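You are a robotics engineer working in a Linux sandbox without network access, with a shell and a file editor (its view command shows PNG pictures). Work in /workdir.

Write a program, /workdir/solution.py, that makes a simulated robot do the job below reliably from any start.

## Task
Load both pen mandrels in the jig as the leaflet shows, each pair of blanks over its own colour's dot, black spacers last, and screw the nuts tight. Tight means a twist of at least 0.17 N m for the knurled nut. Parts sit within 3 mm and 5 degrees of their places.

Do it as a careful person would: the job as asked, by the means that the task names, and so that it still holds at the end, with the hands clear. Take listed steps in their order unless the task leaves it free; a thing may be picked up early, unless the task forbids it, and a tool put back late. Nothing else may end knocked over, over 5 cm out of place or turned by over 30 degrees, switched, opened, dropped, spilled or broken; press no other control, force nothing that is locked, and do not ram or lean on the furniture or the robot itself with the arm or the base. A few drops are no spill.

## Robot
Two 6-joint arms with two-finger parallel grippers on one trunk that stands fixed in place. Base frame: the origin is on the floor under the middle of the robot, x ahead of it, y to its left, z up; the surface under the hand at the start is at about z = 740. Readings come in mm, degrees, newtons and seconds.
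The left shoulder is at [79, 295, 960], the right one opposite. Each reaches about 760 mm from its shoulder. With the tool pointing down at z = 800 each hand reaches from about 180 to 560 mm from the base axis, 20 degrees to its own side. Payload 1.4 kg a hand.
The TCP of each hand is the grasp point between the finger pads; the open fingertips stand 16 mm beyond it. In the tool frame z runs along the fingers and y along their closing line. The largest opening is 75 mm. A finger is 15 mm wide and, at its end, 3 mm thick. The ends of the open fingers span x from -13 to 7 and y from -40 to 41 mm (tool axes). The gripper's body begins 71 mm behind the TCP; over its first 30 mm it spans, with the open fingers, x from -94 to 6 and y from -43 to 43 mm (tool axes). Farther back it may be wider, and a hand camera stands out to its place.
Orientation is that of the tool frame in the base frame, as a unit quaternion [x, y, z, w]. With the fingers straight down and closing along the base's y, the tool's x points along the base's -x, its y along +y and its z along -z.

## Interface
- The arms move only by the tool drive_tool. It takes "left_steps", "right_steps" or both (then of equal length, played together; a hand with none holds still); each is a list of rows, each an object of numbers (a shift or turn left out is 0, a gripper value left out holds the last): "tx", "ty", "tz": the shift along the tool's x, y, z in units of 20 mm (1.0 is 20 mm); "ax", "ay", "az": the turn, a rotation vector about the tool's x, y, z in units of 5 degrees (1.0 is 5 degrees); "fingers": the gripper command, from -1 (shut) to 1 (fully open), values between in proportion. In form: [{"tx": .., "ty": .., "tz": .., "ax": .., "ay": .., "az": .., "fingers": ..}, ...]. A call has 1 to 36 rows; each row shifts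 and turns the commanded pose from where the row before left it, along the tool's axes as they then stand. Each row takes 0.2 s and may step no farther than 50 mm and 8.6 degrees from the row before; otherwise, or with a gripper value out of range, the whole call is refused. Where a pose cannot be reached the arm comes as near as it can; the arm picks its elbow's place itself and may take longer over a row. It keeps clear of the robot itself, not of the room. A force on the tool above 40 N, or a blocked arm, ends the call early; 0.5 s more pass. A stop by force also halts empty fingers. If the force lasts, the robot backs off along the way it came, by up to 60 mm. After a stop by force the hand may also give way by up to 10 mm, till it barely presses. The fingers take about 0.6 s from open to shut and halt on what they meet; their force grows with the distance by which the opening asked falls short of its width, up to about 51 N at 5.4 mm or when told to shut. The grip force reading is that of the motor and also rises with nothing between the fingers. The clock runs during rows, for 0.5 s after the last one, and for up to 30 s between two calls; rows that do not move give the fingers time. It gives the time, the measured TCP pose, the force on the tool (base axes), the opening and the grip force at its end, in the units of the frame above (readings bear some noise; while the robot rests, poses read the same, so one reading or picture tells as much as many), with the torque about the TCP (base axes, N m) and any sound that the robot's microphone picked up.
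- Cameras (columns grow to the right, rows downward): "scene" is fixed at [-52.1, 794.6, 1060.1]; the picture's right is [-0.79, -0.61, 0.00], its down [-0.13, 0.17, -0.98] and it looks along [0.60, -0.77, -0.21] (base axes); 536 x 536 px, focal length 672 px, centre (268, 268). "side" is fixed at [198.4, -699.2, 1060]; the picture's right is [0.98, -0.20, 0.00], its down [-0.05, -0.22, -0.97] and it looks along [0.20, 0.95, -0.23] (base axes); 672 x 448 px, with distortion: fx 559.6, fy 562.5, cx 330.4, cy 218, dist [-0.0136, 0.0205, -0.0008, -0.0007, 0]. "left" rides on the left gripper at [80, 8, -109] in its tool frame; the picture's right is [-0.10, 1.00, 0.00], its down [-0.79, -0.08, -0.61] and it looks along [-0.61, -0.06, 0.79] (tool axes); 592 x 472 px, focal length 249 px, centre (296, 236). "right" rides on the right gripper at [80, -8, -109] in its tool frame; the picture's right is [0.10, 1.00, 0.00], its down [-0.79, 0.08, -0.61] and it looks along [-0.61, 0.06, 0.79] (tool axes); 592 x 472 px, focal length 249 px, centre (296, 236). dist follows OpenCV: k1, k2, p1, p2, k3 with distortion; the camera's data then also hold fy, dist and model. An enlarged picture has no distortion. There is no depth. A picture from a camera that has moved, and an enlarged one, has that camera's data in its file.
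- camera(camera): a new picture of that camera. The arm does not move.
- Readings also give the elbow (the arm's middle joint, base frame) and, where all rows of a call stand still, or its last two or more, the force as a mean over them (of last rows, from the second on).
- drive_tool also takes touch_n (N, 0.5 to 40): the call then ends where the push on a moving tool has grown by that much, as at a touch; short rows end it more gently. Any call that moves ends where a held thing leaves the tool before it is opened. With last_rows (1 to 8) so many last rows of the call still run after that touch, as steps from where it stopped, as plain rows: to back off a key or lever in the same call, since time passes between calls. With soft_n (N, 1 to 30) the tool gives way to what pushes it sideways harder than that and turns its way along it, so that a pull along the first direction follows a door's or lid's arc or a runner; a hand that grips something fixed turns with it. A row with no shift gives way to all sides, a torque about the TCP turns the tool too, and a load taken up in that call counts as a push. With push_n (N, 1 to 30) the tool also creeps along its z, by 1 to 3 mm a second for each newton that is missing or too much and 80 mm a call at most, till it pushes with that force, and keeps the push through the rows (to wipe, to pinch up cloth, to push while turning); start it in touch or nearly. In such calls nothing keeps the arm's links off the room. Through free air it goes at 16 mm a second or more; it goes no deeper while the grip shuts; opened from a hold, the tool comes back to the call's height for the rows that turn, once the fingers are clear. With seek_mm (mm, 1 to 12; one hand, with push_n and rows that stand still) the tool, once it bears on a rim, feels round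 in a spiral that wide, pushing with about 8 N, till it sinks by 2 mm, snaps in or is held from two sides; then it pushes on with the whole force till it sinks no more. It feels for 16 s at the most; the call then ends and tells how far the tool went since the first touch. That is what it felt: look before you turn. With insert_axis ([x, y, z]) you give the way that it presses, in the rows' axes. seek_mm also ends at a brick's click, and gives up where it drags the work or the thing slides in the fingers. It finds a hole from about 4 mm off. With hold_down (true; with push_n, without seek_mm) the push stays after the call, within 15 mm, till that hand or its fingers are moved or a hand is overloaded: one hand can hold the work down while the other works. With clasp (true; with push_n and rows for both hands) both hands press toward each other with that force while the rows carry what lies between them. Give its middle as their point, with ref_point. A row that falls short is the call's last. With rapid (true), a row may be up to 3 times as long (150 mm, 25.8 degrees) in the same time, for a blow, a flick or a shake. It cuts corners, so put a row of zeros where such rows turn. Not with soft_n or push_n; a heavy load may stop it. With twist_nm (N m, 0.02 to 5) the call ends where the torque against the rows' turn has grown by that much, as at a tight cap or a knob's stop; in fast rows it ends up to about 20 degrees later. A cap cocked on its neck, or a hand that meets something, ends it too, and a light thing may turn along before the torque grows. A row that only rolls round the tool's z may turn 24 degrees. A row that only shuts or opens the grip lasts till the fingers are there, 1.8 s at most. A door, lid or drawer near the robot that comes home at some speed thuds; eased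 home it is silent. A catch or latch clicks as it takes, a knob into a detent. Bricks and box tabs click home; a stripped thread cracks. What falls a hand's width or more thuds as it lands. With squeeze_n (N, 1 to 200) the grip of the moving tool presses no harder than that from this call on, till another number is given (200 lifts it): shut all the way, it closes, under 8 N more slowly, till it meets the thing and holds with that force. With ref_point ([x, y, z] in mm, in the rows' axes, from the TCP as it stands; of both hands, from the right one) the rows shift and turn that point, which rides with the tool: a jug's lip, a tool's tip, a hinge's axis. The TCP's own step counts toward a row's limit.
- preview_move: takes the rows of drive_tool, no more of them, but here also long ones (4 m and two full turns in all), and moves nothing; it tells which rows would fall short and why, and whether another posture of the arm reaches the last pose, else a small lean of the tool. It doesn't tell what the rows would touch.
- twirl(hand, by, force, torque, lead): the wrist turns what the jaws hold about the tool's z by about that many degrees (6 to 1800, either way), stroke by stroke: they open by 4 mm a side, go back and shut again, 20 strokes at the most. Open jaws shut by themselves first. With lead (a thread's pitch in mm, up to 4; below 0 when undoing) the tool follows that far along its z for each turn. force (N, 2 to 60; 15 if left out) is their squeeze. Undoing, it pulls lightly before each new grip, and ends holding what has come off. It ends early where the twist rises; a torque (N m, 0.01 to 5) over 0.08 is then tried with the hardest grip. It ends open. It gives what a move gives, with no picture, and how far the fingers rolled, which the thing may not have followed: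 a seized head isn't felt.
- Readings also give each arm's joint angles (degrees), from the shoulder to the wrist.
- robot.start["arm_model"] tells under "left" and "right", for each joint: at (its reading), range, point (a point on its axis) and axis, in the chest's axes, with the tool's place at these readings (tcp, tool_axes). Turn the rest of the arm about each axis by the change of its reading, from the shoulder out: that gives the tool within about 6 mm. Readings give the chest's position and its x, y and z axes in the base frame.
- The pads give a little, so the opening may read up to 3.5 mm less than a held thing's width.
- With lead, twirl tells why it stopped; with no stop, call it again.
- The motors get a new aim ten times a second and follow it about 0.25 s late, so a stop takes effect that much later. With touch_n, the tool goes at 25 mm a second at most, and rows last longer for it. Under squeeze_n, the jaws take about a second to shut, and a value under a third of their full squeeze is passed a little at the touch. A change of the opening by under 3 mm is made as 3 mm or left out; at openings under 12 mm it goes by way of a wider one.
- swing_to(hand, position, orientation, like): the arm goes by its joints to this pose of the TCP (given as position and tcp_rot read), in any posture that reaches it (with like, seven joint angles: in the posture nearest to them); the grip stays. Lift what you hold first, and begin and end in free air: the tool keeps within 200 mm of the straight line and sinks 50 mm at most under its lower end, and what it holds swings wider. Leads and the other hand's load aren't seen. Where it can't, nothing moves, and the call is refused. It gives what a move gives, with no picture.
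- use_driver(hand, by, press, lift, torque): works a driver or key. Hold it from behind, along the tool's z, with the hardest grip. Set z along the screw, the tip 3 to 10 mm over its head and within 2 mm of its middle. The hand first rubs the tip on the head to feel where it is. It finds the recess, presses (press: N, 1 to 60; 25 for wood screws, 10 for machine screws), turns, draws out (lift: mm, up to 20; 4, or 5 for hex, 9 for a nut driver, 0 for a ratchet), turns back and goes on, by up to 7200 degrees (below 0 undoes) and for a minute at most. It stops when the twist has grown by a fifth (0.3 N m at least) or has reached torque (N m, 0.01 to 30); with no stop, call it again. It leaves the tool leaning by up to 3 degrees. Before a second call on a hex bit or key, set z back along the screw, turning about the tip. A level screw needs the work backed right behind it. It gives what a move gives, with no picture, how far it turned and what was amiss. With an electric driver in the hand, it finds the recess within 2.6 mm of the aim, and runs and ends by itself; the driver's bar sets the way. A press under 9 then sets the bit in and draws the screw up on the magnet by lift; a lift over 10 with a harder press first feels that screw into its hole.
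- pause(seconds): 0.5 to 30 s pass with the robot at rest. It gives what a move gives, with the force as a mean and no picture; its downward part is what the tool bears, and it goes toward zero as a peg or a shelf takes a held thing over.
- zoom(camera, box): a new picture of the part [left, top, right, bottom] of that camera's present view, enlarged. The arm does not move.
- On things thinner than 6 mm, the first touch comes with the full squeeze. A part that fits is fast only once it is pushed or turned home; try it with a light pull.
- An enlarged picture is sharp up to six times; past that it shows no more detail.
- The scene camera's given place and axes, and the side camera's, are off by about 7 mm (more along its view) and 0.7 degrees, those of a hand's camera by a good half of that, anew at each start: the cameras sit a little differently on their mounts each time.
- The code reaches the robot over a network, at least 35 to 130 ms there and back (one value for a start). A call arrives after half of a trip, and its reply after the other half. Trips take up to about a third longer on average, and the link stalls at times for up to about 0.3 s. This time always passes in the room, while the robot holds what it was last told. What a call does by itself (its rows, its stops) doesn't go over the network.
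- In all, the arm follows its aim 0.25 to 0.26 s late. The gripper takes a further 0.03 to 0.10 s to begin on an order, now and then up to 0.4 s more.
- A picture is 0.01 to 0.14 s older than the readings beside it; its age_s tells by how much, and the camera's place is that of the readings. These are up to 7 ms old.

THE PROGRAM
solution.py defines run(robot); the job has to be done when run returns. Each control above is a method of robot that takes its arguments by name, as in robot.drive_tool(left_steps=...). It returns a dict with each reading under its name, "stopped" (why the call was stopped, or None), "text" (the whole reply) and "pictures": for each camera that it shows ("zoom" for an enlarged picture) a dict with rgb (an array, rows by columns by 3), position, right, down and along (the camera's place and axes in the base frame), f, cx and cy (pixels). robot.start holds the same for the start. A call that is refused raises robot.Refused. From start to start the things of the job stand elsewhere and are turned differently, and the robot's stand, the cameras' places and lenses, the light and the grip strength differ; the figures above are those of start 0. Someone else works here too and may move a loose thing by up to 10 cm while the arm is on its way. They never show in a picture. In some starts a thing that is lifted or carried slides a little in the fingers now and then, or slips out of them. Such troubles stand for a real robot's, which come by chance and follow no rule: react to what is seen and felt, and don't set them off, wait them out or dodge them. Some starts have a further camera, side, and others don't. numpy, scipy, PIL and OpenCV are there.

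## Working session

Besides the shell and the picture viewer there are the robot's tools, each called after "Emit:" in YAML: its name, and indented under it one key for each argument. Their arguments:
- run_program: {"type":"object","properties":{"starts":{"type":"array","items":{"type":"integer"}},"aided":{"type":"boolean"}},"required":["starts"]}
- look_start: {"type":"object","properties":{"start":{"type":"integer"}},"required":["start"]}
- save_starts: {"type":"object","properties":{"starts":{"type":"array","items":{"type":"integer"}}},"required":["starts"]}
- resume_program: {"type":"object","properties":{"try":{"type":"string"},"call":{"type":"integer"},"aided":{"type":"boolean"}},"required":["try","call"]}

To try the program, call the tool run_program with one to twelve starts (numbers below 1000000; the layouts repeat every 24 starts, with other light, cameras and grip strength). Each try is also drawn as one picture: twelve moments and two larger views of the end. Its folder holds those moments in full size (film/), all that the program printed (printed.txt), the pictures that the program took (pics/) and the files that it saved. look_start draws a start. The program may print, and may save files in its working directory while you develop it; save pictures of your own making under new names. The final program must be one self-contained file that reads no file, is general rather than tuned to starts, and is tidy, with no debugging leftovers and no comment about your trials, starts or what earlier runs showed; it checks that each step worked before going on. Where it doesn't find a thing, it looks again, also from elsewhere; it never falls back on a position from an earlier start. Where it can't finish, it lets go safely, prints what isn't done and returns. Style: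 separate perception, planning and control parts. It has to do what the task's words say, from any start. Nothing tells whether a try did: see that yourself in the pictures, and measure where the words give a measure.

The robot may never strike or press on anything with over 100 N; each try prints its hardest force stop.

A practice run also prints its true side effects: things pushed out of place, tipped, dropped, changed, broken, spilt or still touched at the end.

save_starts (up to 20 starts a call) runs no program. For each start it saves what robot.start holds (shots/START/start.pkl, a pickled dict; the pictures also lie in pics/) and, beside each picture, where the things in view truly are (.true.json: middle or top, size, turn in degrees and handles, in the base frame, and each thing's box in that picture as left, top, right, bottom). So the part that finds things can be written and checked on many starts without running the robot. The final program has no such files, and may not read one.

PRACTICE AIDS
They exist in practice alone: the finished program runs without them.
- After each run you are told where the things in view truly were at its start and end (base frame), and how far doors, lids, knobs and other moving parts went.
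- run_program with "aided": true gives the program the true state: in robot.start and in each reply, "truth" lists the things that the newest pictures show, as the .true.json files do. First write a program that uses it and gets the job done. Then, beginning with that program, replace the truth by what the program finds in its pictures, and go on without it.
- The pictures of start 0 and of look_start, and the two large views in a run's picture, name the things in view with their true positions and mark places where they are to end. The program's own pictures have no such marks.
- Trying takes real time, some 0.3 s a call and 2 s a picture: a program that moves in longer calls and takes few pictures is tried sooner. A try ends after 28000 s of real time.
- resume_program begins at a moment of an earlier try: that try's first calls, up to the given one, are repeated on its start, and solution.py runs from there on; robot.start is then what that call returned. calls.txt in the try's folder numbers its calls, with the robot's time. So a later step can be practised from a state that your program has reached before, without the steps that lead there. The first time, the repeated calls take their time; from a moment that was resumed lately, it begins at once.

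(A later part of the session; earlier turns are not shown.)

```bash
cd /workdir; cat src/a_base.py src/d_planning.py
```

```text
"""Load two pen mandrels in their jig and screw the nuts tight.

Lengths are in mm and angles in degrees, in the robot's base frame.  The file has four parts:
perception, the arms' calibration, planning and control, followed by the job itself.
"""
from contextlib import suppress
from copy import copy
from dataclasses import dataclass, field, replace
from functools import cached_property, partial
from itertools import combinations, product

import cv2
import numpy as np
from scipy.sparse.csgraph import dijkstra
from scipy.spatial.transform import Rotation

# ======================================================================================
# Dimensions of the kit and of the hand
# ======================================================================================

TABLE = 740.0
AREA = ((190.0, 760.0), (-680.0, 680.0))                         # the table within the arms' reach
UP = np.array([0.0, 0.0, 1.0])

PARTS = {"steel": (6.5, 11.0), "brass": (8.0, 12.0), "spacer": (7.5, 16.0), "nut": (12.5, 11.0),
         "yellow": (9.5, 50.0), "purple": (9.5, 50.0)}           # half width and height
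BLANKS = ("yellow", "purple")
COUNTS = {"mandrel": 2, "steel": 4, "brass": 2, "spacer": 2, "nut": 2, "yellow": 2, "purple": 2}
ORDER = ("mandrel", "steel", "blank", "brass", "blank", "steel", "spacer", "nut")
WEIGHTS = {"steel": 0.08, "brass": 0.16, "spacer": 0.1, "nut": 0.4, "yellow": 0.2, "purple": 0.2, "mandrel": 2.0}
CHAMFERS = {"steel": 0.45, "brass": 0.5, "spacer": 0.5, "nut": 0.9}
BLANK_CHAMFERS = (1.1, 0.6)                              # along it, and round its ends
BORE, BORE_MOUTH = 3.3, 4.15

JIG_HEIGHT, JIG_HALF, JIG_FOOT = 67.0, (33.0, 85.0), (47.0, 99.0)
SOCKET_OFFSET, SOCKET_MOUTH, DOT_OFFSET, DOT_RADIUS = 55.0, 13.3, 23.5, 6.5
RACK_HEIGHT, RACK_HALF, RACK_FOOT, RACK_PITCH = 56.0, (56.0, 23.0), (80.0, 36.0), 68.0
FOOT_HEIGHT, RACK_SEAT = 8.0, 11.0
SOCKET_DEPTH, HEX_TURN = 10.0, 0.0

MANDREL, SHANK, COLLAR_TOP, FIRST_SEAT = 240.0, 46.0, 72.0, 73.5   # measured from its lower end
THREAD, PITCH, NUT_START = 16.0, 1.0, 228.5
ROD_RADIUS, COLLAR_FLAT, SHANK_RADIUS, SHANK_END = 3.1, 11.0, 8.75, 7.7

HEIGHTS = {"jig": JIG_HEIGHT, "rack": RACK_HEIGHT, "socket": 0.0, "mandrel": MANDREL,
           **{kind: height for kind, (_, height) in PARTS.items()}}

FULL_GAP = 75.0


class Trouble(Exception):
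    """A step did not work."""


class Unseen(Trouble):
    """A look did not show what it should."""


class Slid(Unseen):
    """A mandrel has slid through the fingers."""


class Barred(Trouble):
    """An arm finds no way to a pose."""


class Stopped(Trouble):
    """The robot ended a move early."""


class Retry(Trouble):
    """A step did not work, but the map is still right."""


class Hopeless(Exception):
    """The job can't be finished."""


# ======================================================================================
# Geometry
# ======================================================================================

def unit(v):
    return v / (np.linalg.norm(v, axis=-1, keepdims=True) + 1e-12)


def turned(vector):
    """Matrices of rotation vectors that are given in degrees."""
    vector = np.asarray(vector, float)
    flat = Rotation.from_rotvec(np.radians(vector.reshape(-1, 3))).as_matrix()
    return flat.reshape(vector.shape + (3,))


def turn_of(matrix):
    """Rotation vectors, in degrees, of matrices."""
    flat = Rotation.from_matrix(matrix.reshape(-1, 3, 3)).as_rotvec(degrees=True)
    return flat.reshape(matrix.shape[:-1])


def yawed(angle):
    return turned(np.multiply.outer(angle, UP))


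def heading(angle):
    return yawed(angle)[..., 0]


def bearing(v):
    return np.degrees(np.arctan2(v[..., 1], v[..., 0]))


def wrap(angle, period=360.0):
    return (angle + period / 2) % period - period / 2


def evenly(limit, step):
    """Values from -limit to limit, about step apart, with zero among them."""
    count = int(limit / step + 0.5)
    return np.arange(-count, count + 1) * limit / max(count, 1)


def feeling_round(radius):
    """Level offsets to try in turn: none at first, then round a circle."""
    return [np.zeros(3), *(radius * heading(np.array([180.0, 0, 90, 270, 135, 315, 45, 225])))]


def level_distance(a, b):
    return np.linalg.norm((np.asarray(a) - b)[..., :2], axis=-1)


def tool_axes(azimuth, tilt, spin=0.0):
    """The tool leaning by tilt from straight down toward azimuth, then rolled by spin."""
    return (yawed(azimuth) @ turned(np.multiply.outer(180.0 - np.asarray(tilt), [0, 1, 0]))
            @ yawed(spin))


def pose_of(place, axes):
    """Homogeneous matrices of places and axes."""
    place, axes = np.asarray(place, float), np.asarray(axes, float)
    pose = np.zeros(np.broadcast_shapes(place.shape[:-1], axes.shape[:-2]) + (4, 4))
    pose[..., :3, :3], pose[..., :3, 3], pose[..., 3, 3] = axes, place, 1.0
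    return pose


def shifted(pose, shift):
    return pose_of(pose[..., :3, 3] + shift, pose[..., :3, :3])


def swung(pose, centre, angles):
    """A pose turned about the upright through centre, rising and sinking as on the thread."""
    return pose_of(centre + np.multiply.outer(angles, UP) * PITCH / 360, yawed(angles)) @ shifted(pose, -centre)


def carried(pose, points):
    """Points given in a pose's own axes, in the frame of that pose."""
    return points @ np.swapaxes(pose[..., :3, :3], -1, -2) + pose[..., None, :3, 3]


def difference(goal, pose):
    """The shift and the turn that take pose to goal."""
    turn = turn_of(goal[..., :3, :3] @ np.swapaxes(pose[..., :3, :3], -1, -2))
    return np.concatenate([goal[..., :3, 3] - pose[..., :3, 3], turn], -1)


@dataclass(eq=False)
class Body:
    """A rigid thing; `at` is the middle of its lower face."""
    kind: str
    at: np.ndarray
    axes: np.ndarray = field(default_factory=lambda: np.eye(3))
    score: float = 0.0
    colours: tuple = ()
    feature: object = None                               # the piece of it that is looked for, if not all
    pivot: float = None                                  # the height of that piece

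    def point(self, local):
        return self.at + np.asarray(local, float) @ self.axes.T

    def local(self, point):
        return (point - self.at) @ self.axes

    @property
    def yaw(self):
        return bearing(self.axes[:, 0])

    @property
    def lying(self):
        return abs(self.axes[2, 2]) < 0.5

    @property
    def height(self):
        return HEIGHTS[self.kind]

    @property
    def middle(self):
        return self.point([0, 0, self.height / 2 if self.pivot is None else self.pivot])

    @property
    def top(self):
        return self.point([0, 0, self.height])

    @property
    def pose(self):
        return pose_of(self.at, self.axes)

    def moved(self, shift, turn=(0, 0, 0)):
        """A copy that is shifted, and turned about its middle."""
        turn = turned(turn)
        return replace(self, at=self.middle + shift + turn @ (self.at - self.middle), axes=turn @ self.axes)

    def flipped(self):
        """A copy of a lying body that is turned end for end."""
        return self.moved(0.0, 180 * UP)

    def posed(self, pose):
        return replace(self, at=pose[:3, 3].copy(), axes=pose[:3, :3].copy())

# ======================================================================================
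# Planning
# ======================================================================================

FAR = 60.0                                               # clearances count up to this


def finger_balls():
    """Balls (x, y, z, radius) that fill one finger; y counts from its inner face."""
    balls = []
    for z in (14, 10.5, 6, 0.5, -6, -14, -23, -33, -44, -56):
        radius = (3 + 0.3 * (16 - z)) / 2
        low, high = np.interp(z, [-56, -44, -23, 14], [-98, -84, -44, -6.5]) + 1.3 * radius, 6.5 - radius
        balls += [(x, radius, z, radius) for x in np.linspace(low, high, int((high - low) / radius / 1.6) + 2)]
    return np.array(balls)


FINGER_BALLS = finger_balls()
HAND_BALLS = np.array([(x, y, -75, 14) for x in (-83, -63, -44, -25, -5) for y in (-32, -11, 11, 32)]
                      + [(-80, 0, -96, 16)] + [(-43, 0, z, 31) for z in (-105, -130, -155, -178)]
                      + [(x, 0, -118, 9) for x in (0, 14, 28, 42, 56, 70)])
CAMERA_BALL = np.array([0, 0, -12, 19.0])                # in the camera's axes


def prisms(body):
    """Rounded prisms (half x, half y, rounding, low, high) that bound a body."""
    if body.kind == "jig":
        return [(*JIG_HALF, 0, 0, JIG_HEIGHT), (*JIG_FOOT, 0, 0, FOOT_HEIGHT)]
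    if body.kind == "rack":
        return [(*RACK_HALF, 0, 0, RACK_HEIGHT), (*RACK_FOOT, 0, 0, FOOT_HEIGHT)]
    if body.kind == "mandrel":
        return [(0, 0, SHANK_RADIUS, 0, SHANK), (0, 0, COLLAR_FLAT * 1.15, SHANK, COLLAR_TOP),
                (0, 0, ROD_RADIUS, COLLAR_TOP, MANDREL)]
    radius, height = PARTS[body.kind]
    return [(radius, radius, 0, 0, height) if body.kind in BLANKS else (0, 0, radius, 0, height)]


def block(low, high):
    """An upright box as a solid."""
    return pose_of(np.add(low, high) / 2, np.eye(3)), np.subtract(high, low) / 2, 0.0


def solids_of(body):
    berth = 2.5 * (body.kind in BLANKS)                  # a blank tips over easily
    return [(pose_of(body.point([0, 0, (low + high) / 2]), body.axes), np.array([x, y, (high - low) / 2 + berth]),
             rounding + berth) for x, y, rounding, low, high in prisms(body)]


def column(place, radius, height=75.0):
    return pose_of(place + height / 2 * UP, np.eye(3)), np.array([0, 0, height / 2]), radius


def balls_of(body):
    """Balls that cover a body, in the frame that it is posed in."""
    balls = []
    for x, y, rounding, low, high in prisms(body):
        radius = np.hypot(x, y) + rounding
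        inset = min(radius, (high - low) / 2)
        for z in np.linspace(low + inset, high - inset, int((high - low) / (radius + 6)) + 1):
            balls.append((*body.point([0, 0, z]), radius))
    return np.array(balls)


def hulls_of(body):
    """Sets of points whose hulls cover a body."""
    hulls = []
    for x, y, rounding, low, high in prisms(body):
        corners = np.array(list(product({x, -x}, {y, -y}, (low - 0.5, high + 0.5))))
        hulls.append(body.point(np.vstack(corners[:, None] + arc(rounding + 1 + min(x, 10) / 4, 0, 12)[:, :3])))
    return hulls


def finger_hulls(pose, gap):
    """Sets of points whose hulls cover the ends of the fingers."""
    corners = np.array([(x, gap / 2 + y, z) for z, thick, low in ((18, 5, -9), (-14, 15, -36)) for x in (low, 9) for y in (-2, thick)])
    return [carried(pose, corners * [1, side, 1]) for side in (1, -1)]


def distances(points, solids):
    """From each point to the nearest solid."""
    flat = points.reshape(-1, 3)
    nearest = np.full(len(flat), 2 * FAR)
    columns = np.ascontiguousarray(flat.T)
    for pose, half, rounding in solids:
        bounds = np.abs(pose[:3, :3]) @ (half + [rounding, rounding, 0]) + 1.5 * FAR
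        near = np.flatnonzero((np.abs(columns - pose[:3, 3:]) < bounds[:, None]).all(0))
        x, y, z = np.abs(pose[:3, :3].T @ (columns[:, near] - pose[:3, 3:])) - half[:, None]
        side = np.hypot(np.maximum(x, 0), np.maximum(y, 0)) + np.minimum(np.maximum(x, y), 0) - rounding
        gap = np.hypot(np.maximum(side, 0), np.maximum(z, 0)) + np.minimum(np.maximum(side, z), 0)
        nearest[near] = np.minimum(nearest[near], gap)
    return nearest.reshape(points.shape[:-1])


class World:
    """What is known to be on the table."""
    STAND = [block((-200, -420, 770), (160, 420, 850))]
    UNSEEN = [block((AREA[0][0], -1000, TABLE), (1200, 1000, TABLE + RACK_SEAT + MANDREL + 5))]

    def __init__(self):
        self.bodies, self.jig, self.clutter = [], None, list(self.UNSEEN)
        self.stacks, self.spots, self.mishaps = [], None, []

    def solids(self, without=()):
        return self.STAND + self.clutter + [solid for body in self.bodies if body not in without
                                            for solid in solids_of(body)]

    def of_kind(self, *kinds):
        return [body for body in self.bodies if body.kind in kinds]

    def loose(self, *kinds):
        """Those that are not yet in the jig."""
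        return [body for body in self.of_kind(*kinds) if not any(body in stack.bodies for stack in self.stacks)]

    def missing(self):
        """The kinds of which the map holds too few."""
        return [kind for kind, count in COUNTS.items() if len(self.of_kind(kind)) < count]

    def misgivings(self, chain, poses):
        """What it costs to use tool poses like those at which a step has failed."""
        return sum(3.0 * (np.linalg.norm(difference(poses, pose) * TURN_WEIGHT, axis=-1) < 90)
                   for other, pose in self.mishaps if other is chain)

    def changed(self, without, added=()):
        other = copy(self)
        other.bodies = [body for body in self.bodies if body not in without] + list(added)
        return other

    def mark_spots(self):
        """Places to put a part down at: those amid the things that stand on the table."""
        known = np.array([body.at[:2] for body in self.bodies], np.float32)
        grid = np.stack(np.meshgrid(*[np.arange(*ends, 20.0) for ends in AREA], TABLE), -1).reshape(-1, 3)
        hull = cv2.convexHull(known)
        self.spots = grid[[cv2.pointPolygonTest(hull, (x, y), True) > 5 for x, y, _ in grid]]


def arm_balls(chain, joints, gap, load=None):
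    """Centres and radii of balls that cover forearm, hand and load."""
    links = chain.links(joints)
    tool = links[..., 5, :, :] @ chain.tool
    camera = [*carried(chain.mount(), CAMERA_BALL[None, :3])[0], CAMERA_BALL[3]]
    balls = np.vstack([FINGER_BALLS, FINGER_BALLS * [1, -1, 1, 1], HAND_BALLS, camera] + ([balls_of(load)] if load else []))
    sides = np.sign(balls[:, 1:2]) * (np.arange(len(balls)) < 2 * len(FINGER_BALLS))[:, None]
    centres = carried(tool, balls[:, :3]) + sides * (np.asarray(gap)[..., None] / 2 * tool[..., :3, 1])[..., None, :]
    elbow, wrist, knuckle, palm = np.moveaxis(chain.riding(links, chain.points)[..., 2:, :], -2, 0)
    limb = [wrist + share * (elbow - wrist) for share in (0, 0.17, 0.34, 0.5)] + [knuckle + (knuckle - palm) / 3]
    return np.concatenate([centres, np.stack(limb, -2)], -2), np.r_[balls[:, 3], [48] * len(limb)]


def clearance(chain, joints, solids, gap, load=None, table=True):
    """How far the arm, with this opening and load, stays from the solids and from the table."""
    centres, radii = arm_balls(chain, joints, gap, load)
    room = distances(centres, solids) - radii
    above = centres[..., 2] - radii - TABLE
    above[..., :0 if table else 2 * len(FINGER_BALLS)] = FAR
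    return np.minimum(np.minimum(room, above).min(-1), FAR)


# ---- Ways through free air -------------------------------------------------------------

LEVERS = np.array([9.0, 9.0, 7.0, 4.5, 3.5, 2.5])        # mm that a degree of each joint may move the hand


def span(a, b):
< truncated lines 381-587 >
...AZIMUTHS)), np.inf)
    columns = AZIMUTHS == 90 if body.lying else AZIMUTHS % (90 if body.kind in BLANKS else 10) == 0
    poses = body.pose @ np.array([grip.tool(AZIMUTHS[columns]) for grip in grips])
    if body.kind == "mandrel" and not body.lying:
        stages, hidden = ((0, 0, 8), (STAND_OFF, 0, 8), (0, RACK_HEIGHT, 8)), 0.0
    else:
        high = np.array([hover_height(body, grip) for grip in grips])
        stages = ((0, 0, 2.5), (0, high.max() / 2, 2.5), (0, high.max(), 5))
        hidden = hidden_share(chain, shifted(poses, high[:, None, None] * UP), body, solids)
        hidden = np.where(hidden > 0.3, np.inf, 10 * hidden) + 2 * hidden_share(chain, poses, body, solids)
    gaps = np.c_[[width_of(body, grip.askew) + 2 * JAW_ROOM for grip in grips]]
    costs[:, columns] = stance_costs(chain, poses, stages, solids, gaps) + hidden + world.misgivings(chain, poses)
    if body.kind == "mandrel" and body.lying:
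        ways = np.array([raised(chain, pose, body, grip.height) for pose, grip in zip(poses[:, 0], grips)])
        costs[:, columns] += stance_costs(chain, ways, ((0, 0, 5),), solids, gaps).mean(1, keepdims=True) / 2
    return costs + np.c_[[grip.cost for grip in grips]]


def handier(arms, world, body):
    """A part that lies is the same from both ends; this gives it the way round that suits the hands."""
    def cost(each):
        return min(99, *(pick_costs(arm.chain, world, each, lying_grips(each)).min() for arm in arms)) - each.axes[0, 2]
    return min(body, body.flipped(), key=cost) if body.lying and body.kind in PARTS else body


def clockwise_runs(costs):
    """For how many azimuths in a row, clockwise from each, the costs stay low."""
    return np.cumprod([np.roll(costs < 9, k, -1) for k in range(16)], 0).sum(0)


def fit_costs(chain, world, body, grips, stack):
    """Costs of fitting a body at its place in the jig, by grip and by azimuth from the jig's x."""
    poses = pose_of(stack.entry(body), world.jig.axes) @ np.array([grip.tool(AZIMUTHS) for grip in grips])
    depth = min(stack.entry(body)[2] - stack.seat(body)[2], 80)
    solids = world.solids((body, *stack.bodies))
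    stages = ((0, 32, 10), (0, 0, 10), (0, -depth / 2, 8), (0, -depth, 6), (STAND_OFF, -depth, 8))
    costs = stance_costs(chain, poses, stages, solids, width_of(body) + 2 * JAW_ROOM) + world.misgivings(chain, poses)
    if body.kind in BLANKS:
        costs += 6 * (AZIMUTHS % 90 > 0) + np.abs(wrap(AZIMUTHS, 90)) / 10
    if body.kind == "nut":                               # its first turn should be a long one
        steps = clockwise_runs(costs)
        costs = np.where(steps > 4, costs / 2 + (16 - steps) / 3, np.inf)
    return costs


def free_depth(arm, pose, most, world):
    """How far the hand can sink from a pose, with a rod between its fingers."""
    depths = np.arange(most, 0, -2.0)[::-1]
    joints, reached = arm.chain.solve(shifted(pose, -np.outer(depths, UP)), arm.joints)
    free = reached & (clearance(arm.chain, joints, world.solids(), arm.gap + 8) > 3.5)
    return depths[np.cumprod(free) > 0].max(initial=0.0)


def free_turn(arm, pose, centre, solids):
    """How far the hand can swing from a pose, clockwise round the upright through centre."""
    angles = -np.arange(3.0, 160, 3)
    joints, reached = arm.chain.solve(swung(pose, centre, angles))
    free = (reached & (slack_of(arm.chain, joints) > 2) & (np.abs(joints[:, 4] - 90) < 60)
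            & (clearance(arm.chain, joints, solids, 50) > 8))
    return angles[np.cumprod(free) > 0].min(initial=0.0)


def best_wrench(arms, world, stack):
    """The arm, grip and azimuth from which a nut on its rod can be turned farthest at a stroke."""
    nut, options = stack.bodies[-1], []
    poses = pose_of(nut.at, np.eye(3)) @ np.array([grip.tool(AZIMUTHS) for grip in WRENCH_GRIPS])
    for arm in arms:
        costs = stance_costs(arm.chain, poses, ((0, 0, 8), (0, -8, 8), (STAND_OFF, 0, 8)), world.solids(stack.bodies), 50)
        costs = costs / 3 - clockwise_runs(costs) + np.c_[[grip.cost for grip in WRENCH_GRIPS]]
        grip, azimuth = np.unravel_index(costs.argmin(), costs.shape)
        options.append((costs.min(), arm, WRENCH_GRIPS[grip], AZIMUTHS[azimuth]))
    return min(options, key=lambda option: option[0])[1:]


class Stack:
    """One socket of the jig and what stands in it, from the mandrel up."""

    def __init__(self, jig, side):
        self.colour, self.bodies = jig.colours[side > 0], []
        self.socket, self.tight = jig.point([0, side * SOCKET_OFFSET, JIG_HEIGHT]), False

    @property
    def needs(self):
        """The kind of thing that comes next; None when all are on."""
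        kind = (*ORDER, None)[len(self.bodies)]
        return self.colour if kind == "blank" else kind

    @property
    def filled(self):
        """How high up the mandrel its parts reach."""
        return FIRST_SEAT + sum(part.height for part in self.bodies[1:])

    def shift(self, change):
        for body in self.bodies:
            body.at = body.at + change

    def entry(self, body):
        """Where the body's lower face meets the socket or the rod."""
        return self.bodies[0].top if self.bodies and body.kind != "mandrel" else self.socket

    def seat(self, body):
        if body.kind == "mandrel":
            return self.socket - (SHANK + SOCKET_DEPTH) * UP
        return self.bodies[0].point(self.filled * UP)


@dataclass(eq=False)
class Transfer:
    """One arm takes a body with a grip and brings it to a stack, to a spot on the table, or only upright."""
    arm: object
    body: Body
    grip: Grip
    taking: float                                        # azimuths, in the body's and in the goal's axes
    leaving: float
    goal: object
    cost: float


def best_transfer(arm, body, grips, taking, leaving, goal):
    """The cheapest pairing of the costs of taking a body and of leaving it."""
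    costs = taking[:, :, None] + leaving[:, None, :]
    if body.kind == "mandrel":                           # its hexagon has to meet the socket's
        costs = costs + np.where((AZIMUTHS[:, None] - AZIMUTHS - HEX_TURN) % 60 == 0, 0, np.inf)
    grip, first, second = np.unravel_index(costs.argmin(), costs.shape)
    return Transfer(arm, body, grips[grip], AZIMUTHS[first], AZIMUTHS[second], goal, costs.min())


def cheapest(transfers):
    return min((each for each in transfers if each and each.cost < np.inf), key=lambda each: each.cost, default=None)


def direct_transfer(arms, world, bodies, stack):
    """The best way to bring one of the bodies to the stack in one go; None if there is none."""
    options = []
    for arm, body in product(arms, bodies):
        if body.lying:
            continue
        grips = grips_for(body)
        taking = pick_costs(arm.chain, world, body, grips)
        if np.isfinite(taking).any():
            options.append(best_transfer(arm, body, grips, taking, fit_costs(arm.chain, world, body, grips, stack), stack))
    return cheapest(options)


def raising(arms, world, mandrel):
    """The best way to take up a mandrel that lies; None if there is none."""
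    grips = lying_grips(mandrel)
    return cheapest(best_transfer(arm, mandrel, grips, pick_costs(arm.chain, world, mandrel, grips),
                                  np.zeros((len(grips), len(AZIMUTHS))), None) for arm in arms)


def within_reach(arms, world, body, most=np.inf):
    """Whether a hand can take a part up at less than this cost."""
    return any(pick_costs(arm.chain, world, body, grips).min() < most
               for grips in (grips_for(body), relay_grips(body))[:1 + (body.kind in PARTS)] for arm in arms)


def relay(arms, world, body, suits):
    """A way to move a part to a free spot, where suits(world, part) holds; None if there is none."""
    grips, ways = relay_grips(body), []
    for arm in arms:
        taking = pick_costs(arm.chain, world, body, grips)
        best = [k for k in np.argsort(taking.min(1))[:6] if taking[k].min() < np.inf]
        standing = [replace(grips[k], lean=0, tilt=min(grips[k].tilt, steepest(body))) for k in best]
        ways += [(arm, [grips[k] for k in best], standing, taking[best])] * bool(best)
    room = distances(world.spots + 8 * UP, world.solids([body]))
    order = np.argsort(level_distance(world.spots, world.jig.point([-140, 0, 0])) / 8 - np.minimum(room, 70))
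    found = []
    for spot in world.spots[order][room[order] > 30][:80 * bool(ways)]:
        if any(level_distance(spot, option.goal.at) < 35 for option in found):
            continue
        for yaw in (0, 30, -30) if body.kind in BLANKS else (0,):
            moved = replace(body, at=spot, axes=yawed(world.jig.yaw + yaw))
            after = world.changed([body], [moved])
            option = cheapest(best_transfer(arm, body, grips, taking, pick_costs(arm.chain, after, moved, standing), moved)
                              for arm, grips, standing, taking in ways)
            if option and suits(after, moved):
                found.append(option)
                break
        if len(found) > 2:
            break
    return cheapest(found)


def blockers_of(arms, world, body):
    """The fewest neighbours that keep the hands from a part; none if moving them would not help."""
    blockers = sorted((other for other in world.loose(*PARTS) if other is not body and level_distance(other.at, body.at) < 190),
                      key=lambda other: -level_distance(other.at, body.at))
    if within_reach(arms, world, body) or not within_reach(arms, world.changed(blockers), body):
        return []
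    for other in list(blockers):
        if within_reach(arms, world.changed([each for each in blockers if each is not other]), body):
            blockers.remove(other)
    return blockers


def clear_way(arms, world, body, depth=1):
    """A way to move one of the neighbours that keep the hands from a part."""
    blockers = blockers_of(arms, world, body)
    option = cheapest(relay(arms, world, other, lambda after, _: within_reach(arms, after.changed(blockers), body))
                      for other in blockers)
    return option or cheapest(clear_way(arms, world, other, depth - 1) for other in blockers if depth)


def suiting(arms, stacks, most):
    """A test of whether a part can be taken to one of the stacks at less than this cost."""
    def suits(world, part):
        direct = cheapest(direct_transfer(arms, world, [part], stack) for stack in stacks)
        return direct is not None and direct.cost < most
    return suits


def bring_out(arms, world, bodies, stacks):
    """A step toward having one of these parts where it can be taken to one of the stacks."""
    for most in (EASY, np.inf):
        option = cheapest(relay(arms, world, body, suiting(arms, stacks, most)) for body in bodies)
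        if option:
            return option
    return cheapest(clear_way(arms, world, body) for body in bodies)


def raised(chain, pose, mandrel, height):
    """Poses by which a hand that holds a lying mandrel at this height draws it up till it hangs."""
    ways = -np.outer(np.linspace(0, height, 9), mandrel.axes[:, 2])
    level = ways[np.abs(level_distance(pose[:3, 3] + ways, chain.points[0]) - 370).argmin()]
    angles = np.radians(np.arange(15.0, 91, 15))[:, None]
    return shifted(pose, (1 - np.cos(angles)) * level + np.sin(angles) * height * UP)


def hanging_pose(arm, pose):
    """The steep pose of the tool at this place from which its camera best sees a hanging mandrel."""
    poses = pose_of(pose[:3, 3], tool_axes(bearing(forward(pose)), np.array([28.0, 18, 8, 0])))
    joints, reached = arm.chain.solve(poses, arm.joints)
    return poses[np.argmax(reached & (slack_of(arm.chain, joints) > 3))]


def hole_under(world, place):
    """Where a mandrel stands that has slid into a hole right under this place; None if there is no hole."""
    rack = world.of_kind("rack")[0]
    floors = ([rack.point([side * RACK_PITCH / 2, 0, RACK_SEAT]) for side in (1, -1)]
              + [stack.socket - SHANK * UP for stack in world.stacks])
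    return next((floor for floor in floors if level_distance(floor, place) < 12), None)


def parking_pose(arm, world):
    """The pose of the held mandrel on the nearest free spot from which it can be taken again."""
    spots = world.spots[distances(world.spots + 8 * UP, world.solids()) > 25]
    to_tool, options = np.linalg.inv(arm.load.pose), []
    for spot in sorted(spots, key=lambda spot: level_distance(spot, arm.held.at)):
        azimuths = bearing(spot - arm.chain.points[0]) + np.array([0.0, 25, -25]) - bearing(forward(to_tool))
        poses = pose_of(spot, yawed(azimuths))
        stages = ((0, 0, 10), (0, JIG_HEIGHT + 14, 10), (STAND_OFF, 0, 10))
        costs = stance_costs(arm.chain, poses @ to_tool, stages, world.solids(), FULL_GAP / 2)
        if costs.min() < np.inf and within_reach([arm], world, arm.load.posed(poses[costs.argmin()]), 7):
            room = distances(spot[None] + 8 * UP, world.solids())[0]
            options.append((costs.min() + level_distance(spot, arm.held.at) / 40 - min(room, 60) / 10, poses[costs.argmin()]))
        if len(options) > 7:
            break
    return min(options, key=lambda option: option[0], default=(0, None))[1]


def shut_in(arms, world):
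    """The parts that the hands could hardly get at with the mandrels in the jig, and the stacks as they then are."""
    later = world.changed(world.loose("mandrel", *PARTS))
    stacks = [copy(stack) for stack in world.stacks]
    for stack in stacks:
        mandrel = Body("mandrel", np.zeros(3))
        stack.bodies = [replace(mandrel, at=stack.seat(mandrel))]
        later.clutter = later.clutter + [column(stack.socket, 18, MANDREL - SHANK)]
    return [part for part in world.loose(*PARTS) if not within_reach(arms, later, part, 8)], stacks


def next_transfer(arms, world):
    """What to move next, going through the leaflet's steps on both mandrels in turn."""
    level = min(len(stack.bodies) for stack in world.stacks)
    stacks = [stack for stack in world.stacks if len(stack.bodies) == level]
    if not any(stack.bodies for stack in world.stacks):
        parts, later = shut_in(arms, world)
        for part in parts:
            early = bring_out(arms, world, [part], later)
            if early:
                return early
    option = (cheapest(raising(arms, world, mandrel) for mandrel in world.loose("mandrel") if mandrel.lying)
              or cheapest(direct_transfer(arms, world, world.loose(stack.needs), stack) for stack in stacks))
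    if option is None and level == 0:
        return cheapest(clear_way(arms, world, mandrel) for mandrel in world.loose("mandrel"))
    if option is None:
        return cheapest(bring_out(arms, world, world.loose(stack.needs), [stack]) for stack in stacks)
    if level > 0 and option.cost > EASY + 1:
        detour = relay(arms, world, option.body, suiting(arms, [option.goal], EASY))
        return detour if detour and detour.cost + 3 < option.cost else option
    return option
```

```bash
cd /workdir; sed -n 160,378p src/d_planning.py
```

```text
LEVERS = np.array([9.0, 9.0, 7.0, 4.5, 3.5, 2.5])        # mm that a degree of each joint may move the hand


def span(a, b):
    return np.linalg.norm((a - b) * LEVERS, axis=-1)


def route(chain, start, goal, solids, gap, load=None, margin=22.0):
    """Joint poses from start to goal that keep the margin, or as much of it as their ends allow."""
    ends = clearance(chain, np.array([start, goal]), solids, gap, load)
    places = chain.pose(np.array([start, goal]))[:, :3, 3]

    def free(joints):
        away = np.linalg.norm(chain.pose(joints)[:, None, :3, 3] - places, axis=-1)
        return clearance(chain, joints, solids, gap, load) >= np.minimum(margin, (ends - 1.5 + 0.08 * away).min(1))

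    def passable(a, b):
        return free(np.linspace(a, b, int(span(a, b) / 14) + 3)[1:-1]).all()

    def shortened(way):
        last = next(k for k in range(len(way) - 1, 0, -1) if k == 1 or passable(way[0], way[k]))
        return [way[0]] + (shortened(way[last:]) if last < len(way) - 1 else [way[last]])

    if passable(start, goal):
        return [start, goal]
    random = np.random.default_rng(0)
    for count in (300, 900):
        share = np.clip(random.uniform(-0.4, 1.4, (count, 1)), 0, 1)
        scatter = (random.normal(size=(count, 6)) - [0, 0.8, 0, 0, 0, 0]) * random.uniform(2, 28, (count, 1)) * [0.4, 1, 1, 0.4, 0.4, 0.3]
        scatter[:, 3] -= scatter[:, 1:3].sum(1) * random.uniform(0.5, 1, count)   # the hand keeps most of its lean
        nodes = np.clip(start + share * (goal - start) + scatter, *chain.limits.T)
        nodes = np.vstack([start, goal, nodes[free(nodes)]])
        tightness = clearance(chain, nodes, solids, gap, load).clip(10) ** -2.0
        costs, checked = (span(nodes[:, None], nodes) ** 2 + 60 ** 2) * (tightness + tightness[:, None]), set()
        for _ in range(200):
            before = dijkstra(costs, indices=1, return_predecessors=True)[1]
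            if before[0] < 0:
                break
            way = [0]
            while way[-1] != 1:
                way.append(before[way[-1]])
            barred = [pair for pair in zip(way, way[1:]) if pair not in checked and not passable(*nodes[list(pair)])]
            if not barred:
                return shortened(nodes[way])
            checked.update(zip(way, way[1:]))
            for a, b in barred:
                costs[a, b] = costs[b, a] = 0
    return None


def paced(way, step):
    """Joint poses along a way, at most step apart, easing in and out."""
    lengths = np.r_[0, np.cumsum([max(span(a, b), np.abs(a - b).sum() * step / 7.5) for a, b in zip(way, way[1:])])]
    marks = [0.0]
    while marks[-1] < lengths[-1] or len(marks) < 2:
        corner = np.abs(lengths - marks[-1]).min()
        marks.append(min(lengths[-1], marks[-1] + min(step, step / 3 + corner / 2)))
    return np.stack([np.interp(marks[1:], lengths, column) for column in np.transpose(way)], -1)


# ---- Places to look from ---------------------------------------------------------------

def in_sight(chain, joints, points, solids):
    """How well each pose's wide view would show each point, from 0 to 1."""
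    cameras = chain.pose(joints) @ chain.mount()
    rays = points - cameras[:, None, :3, 3]
    local, length = rays @ cameras[:, :3, :3], np.linalg.norm(rays, axis=-1)
    across, down = np.moveaxis(local[..., :2] / np.maximum(local[..., 2:], 1), -1, 0)
    quality = ((np.abs(across) < 1.08) & (down > -0.86) & (down < -0.2)
               & (rays[..., 2] < -0.42 * length)) * np.clip((620 - length) / 200, 0, 1)
    rows, columns = np.nonzero(quality)
    toward = rays[rows, columns] / rays[rows, columns][:, 2:]
    for rise in (12, 32, 55):
        quality[rows, columns] *= distances(points[columns] + rise * toward, solids) > 4
    return quality


def viewpoints(chain, world, count, lowest, tilts, random):
    """Random poses in free air, with the hand no lower than lowest and leaning within tilts."""
    azimuth, reach = random.uniform(-85, 85, count), random.uniform(230, 600, count)
    places = chain.points[0] * [1, 1, 0] + heading(azimuth) * reach[:, None]
    places[:, 2] = random.uniform(lowest, 1060, count)
    axes = tool_axes(azimuth + random.normal(0, 22, count), random.uniform(*tilts, count),
                     random.normal(0, 1, count) * random.choice([10, 50], count))
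    joints, reached = chain.solve(pose_of(places, axes), rounds=10)
    joints = joints[reached & (places[:, 0] > AREA[0][0] + 10)]
    return joints[clearance(chain, joints, world.solids(), FULL_GAP) > 28]


# ---- Grips and transfers ---------------------------------------------------------------

AZIMUTHS = np.arange(0.0, 360.0, 10.0)
STAND_OFF = 45.0                                         # from where the hand comes to a rod, and leaves it
EASY = 10.0                                              # transfers that cost less leave the hand ample room
ROD_PINCH = (-1, 0, 3)
JAW_ROOM = 6.0                                           # between each open finger and the thing


@dataclass(frozen=True)
class Grip:
    """The tool leans by tilt from a thing's axis; its point pinch lies on that axis at height."""
    tilt: float
    height: float
    pinch: tuple
    cost: float = 0.0
    lean: float = 0.0                                    # sideways; the closing fingers tip the thing by as much
    askew: float = 0.0                                   # from the faces of a blank
    spin: float = 0.0                                    # round the fingers

    def tool(self, azimuth):
        """The tool's pose in the thing's axes."""
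        axes = yawed(azimuth + self.askew) @ turned([self.lean, 0, 0]) @ tool_axes(0, self.tilt, self.spin)
        return pose_of(self.height * UP - axes @ self.pinch, axes)


def lying_grips(body):
    """The grips with which a thing that lies can be taken from above, to be stood up."""
    if body.kind == "mandrel":
        return [Grip(tilt, height, (-1, 0, 7), abs(tilt - 90) / 15 + abs(height - 200) / 15, spin=spin)
                for tilt, height, spin in product((55, 72, 90, 108, 125), (182, 196, 210), (0, 180))]
    if body.kind in BLANKS:
        return [Grip(tilt, 42, (0, 0, 10), (tilt - 58) / 4) for tilt in (58, 65, 72)]
    return [Grip(tilt, body.height / 2, (0, 0, 13), abs(tilt - 68) / 8) for tilt in (60, 68, 76)]


def steepest(body):
    """How far the tool can lean while it stands a part on the table."""
    return 57 if body.kind in BLANKS else 47


def grips_for(body):
    """The grips with which a thing can be fitted."""
    if body.lying:
        return lying_grips(body)
    if body.kind == "mandrel":
        return [Grip(tilt, height, ROD_PINCH, abs(tilt - 62) / 10 + (height - 105) / 40)
                for tilt in (57, 62, 68, 75) for height in (105, 135)]
    if body.kind in BLANKS:
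        return [Grip(tilt, height, (0, 0, 7), abs(tilt - 48) / 8 + (height - 30) / 10)
                for tilt, height in ((30, 30), (37, 30), (43, 30), (48, 30), (52, 38), (43, 38), (57, 42))]
    return [Grip(tilt, 8.2 + 1.5 * (body.kind == "spacer"), (1.5, 0, 12), abs(tilt - 45) / 8) for tilt in (25, 32, 39, 45, 49)]


def relay_grips(body):
    """The grips with which a part can be moved to a better place."""
    if body.lying:
        return lying_grips(body)
    tilts = (4, 15, 25, 32, 39, 45)
    if body.kind in BLANKS:
        return [Grip(tilt, 38, (0, 0, 7), abs(lean) / 3 + 3 * (askew != 0), lean, askew) for tilt in tilts
                for lean, askew in ((0, 0), (10, 0), (-10, 0), (0, 22), (0, 45), (0, -22))]
    return [Grip(tilt, min(body.height - 3.3, height) + tilt / 90 + abs(lean) / 9, (1.5, 0, 12),
                 abs(lean) / 5 + (height - 8) / 4, lean)
            for tilt in tilts for lean in (0, 10, -10, 20, -20) for height in (8, 14)[:1 + (body.kind == "spacer")]]


WRENCH_GRIPS = [Grip(tilt, 5.5, (-2, 0, 5), abs(tilt - 45) / 10) for tilt in (39, 45, 52, 60)]


def width_of(body, askew=0.0):
    """How far a body keeps the fingers apart."""
    across = np.abs(heading(askew)).sum()
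    return 2 * across * (ROD_RADIUS if body.kind == "mandrel" else PARTS[body.kind][0])


def forward(poses):
    """The level direction in which the fingers point."""
    return unit(np.cross(poses[..., :3, 1], UP))


def slack_of(chain, joints):
    return np.minimum(joints - chain.limits[:, 0], chain.limits[:, 1] - joints).min(-1)


def stance_costs(chain, poses, stages, solids, gaps):
    """What it costs to work at each tool pose, by way of stages (back, up, least room); inf if barred."""
    costs, rows = np.zeros(poses.shape[:-2]), np.ones(poses.shape[:-2], bool)
    joints, gaps, elbow = chain.guess(poses), np.broadcast_to(gaps, costs.shape), 180.0
    for back, up, least in stages:
        joints[rows], reached = chain.solve(shifted(poses[rows], up * UP - back * forward(poses[rows])), joints[rows], 10)
        rows[rows], elbow = reached, np.minimum(elbow, joints[..., 2])
        if not rows.any():
            break
        room = clearance(chain, joints[rows], solids, gaps[rows], table=False)
        slack = slack_of(chain, joints[rows])
        costs[rows] += 6 / np.clip(room - least + 1, 0.1, 14) + 3 / (np.minimum(slack, 15) + 1)
        rows[rows] = (room > least) & (slack > 1)
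        if not rows.any():
            break
    stretch = np.maximum(level_distance(poses[..., :3, 3], chain.points[0]) - 500, 0) / 90
    costs += (np.abs(joints[..., 4] - 90) / 45) ** 2 + stretch ** 2 + np.clip((62 - elbow) / 10, 0, 2.5) ** 2
    return np.where(rows, costs, np.inf)


def hidden_share(chain, poses, body, solids):
    """How much of a part the solids hide from the camera at each tool pose."""
    eyes = (poses @ chain.mount())[..., None, :3, 3]
    radius, *ends = (PARTS[body.kind][0], 1, body.height) if body.kind in PARTS else (ROD_RADIUS, 175, 205)
    marks = body.point(np.vstack([arc(radius, z, 4)[:, :3] for z in np.linspace(*ends, 3)]))
    shares = np.linspace(0.05, 0.85, 18)[:, None, None, None, None]
    return (distances(marks + shares * (eyes - marks), solids) < 2).any(0).mean(-1)


def hover_height(body, grip):
    """How far above its grip the hand first stops."""
    return 30 if body.lying else body.height - grip.height + 22


def pick_costs(chain, world, body, grips):
    """Costs of taking a body up, or of putting it down, by grip and azimuth."""
    solids, costs = world.solids([body]), np.full((len(grips), len(AZIMUTHS)), np.inf)
    columns = AZIMUTHS == 90 if body.lying else AZIMUTHS % (90 if body.kind in BLANKS else 10) == 0
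    poses = body.pose @ np.array([grip.tool(AZIMUTHS[columns]) for grip in grips])
    if body.kind == "mandrel" and not body.lying:
        stages, hidden = ((0, 0, 8), (STAND_OFF, 0, 8), (0, RACK_HEIGHT, 8)), 0.0
    else:
        high = np.array([hover_height(body, grip) for grip in grips])
        stages = ((0, 0, 2.5), (0, high.max() / 2, 2.5), (0, high.max(), 5))
```

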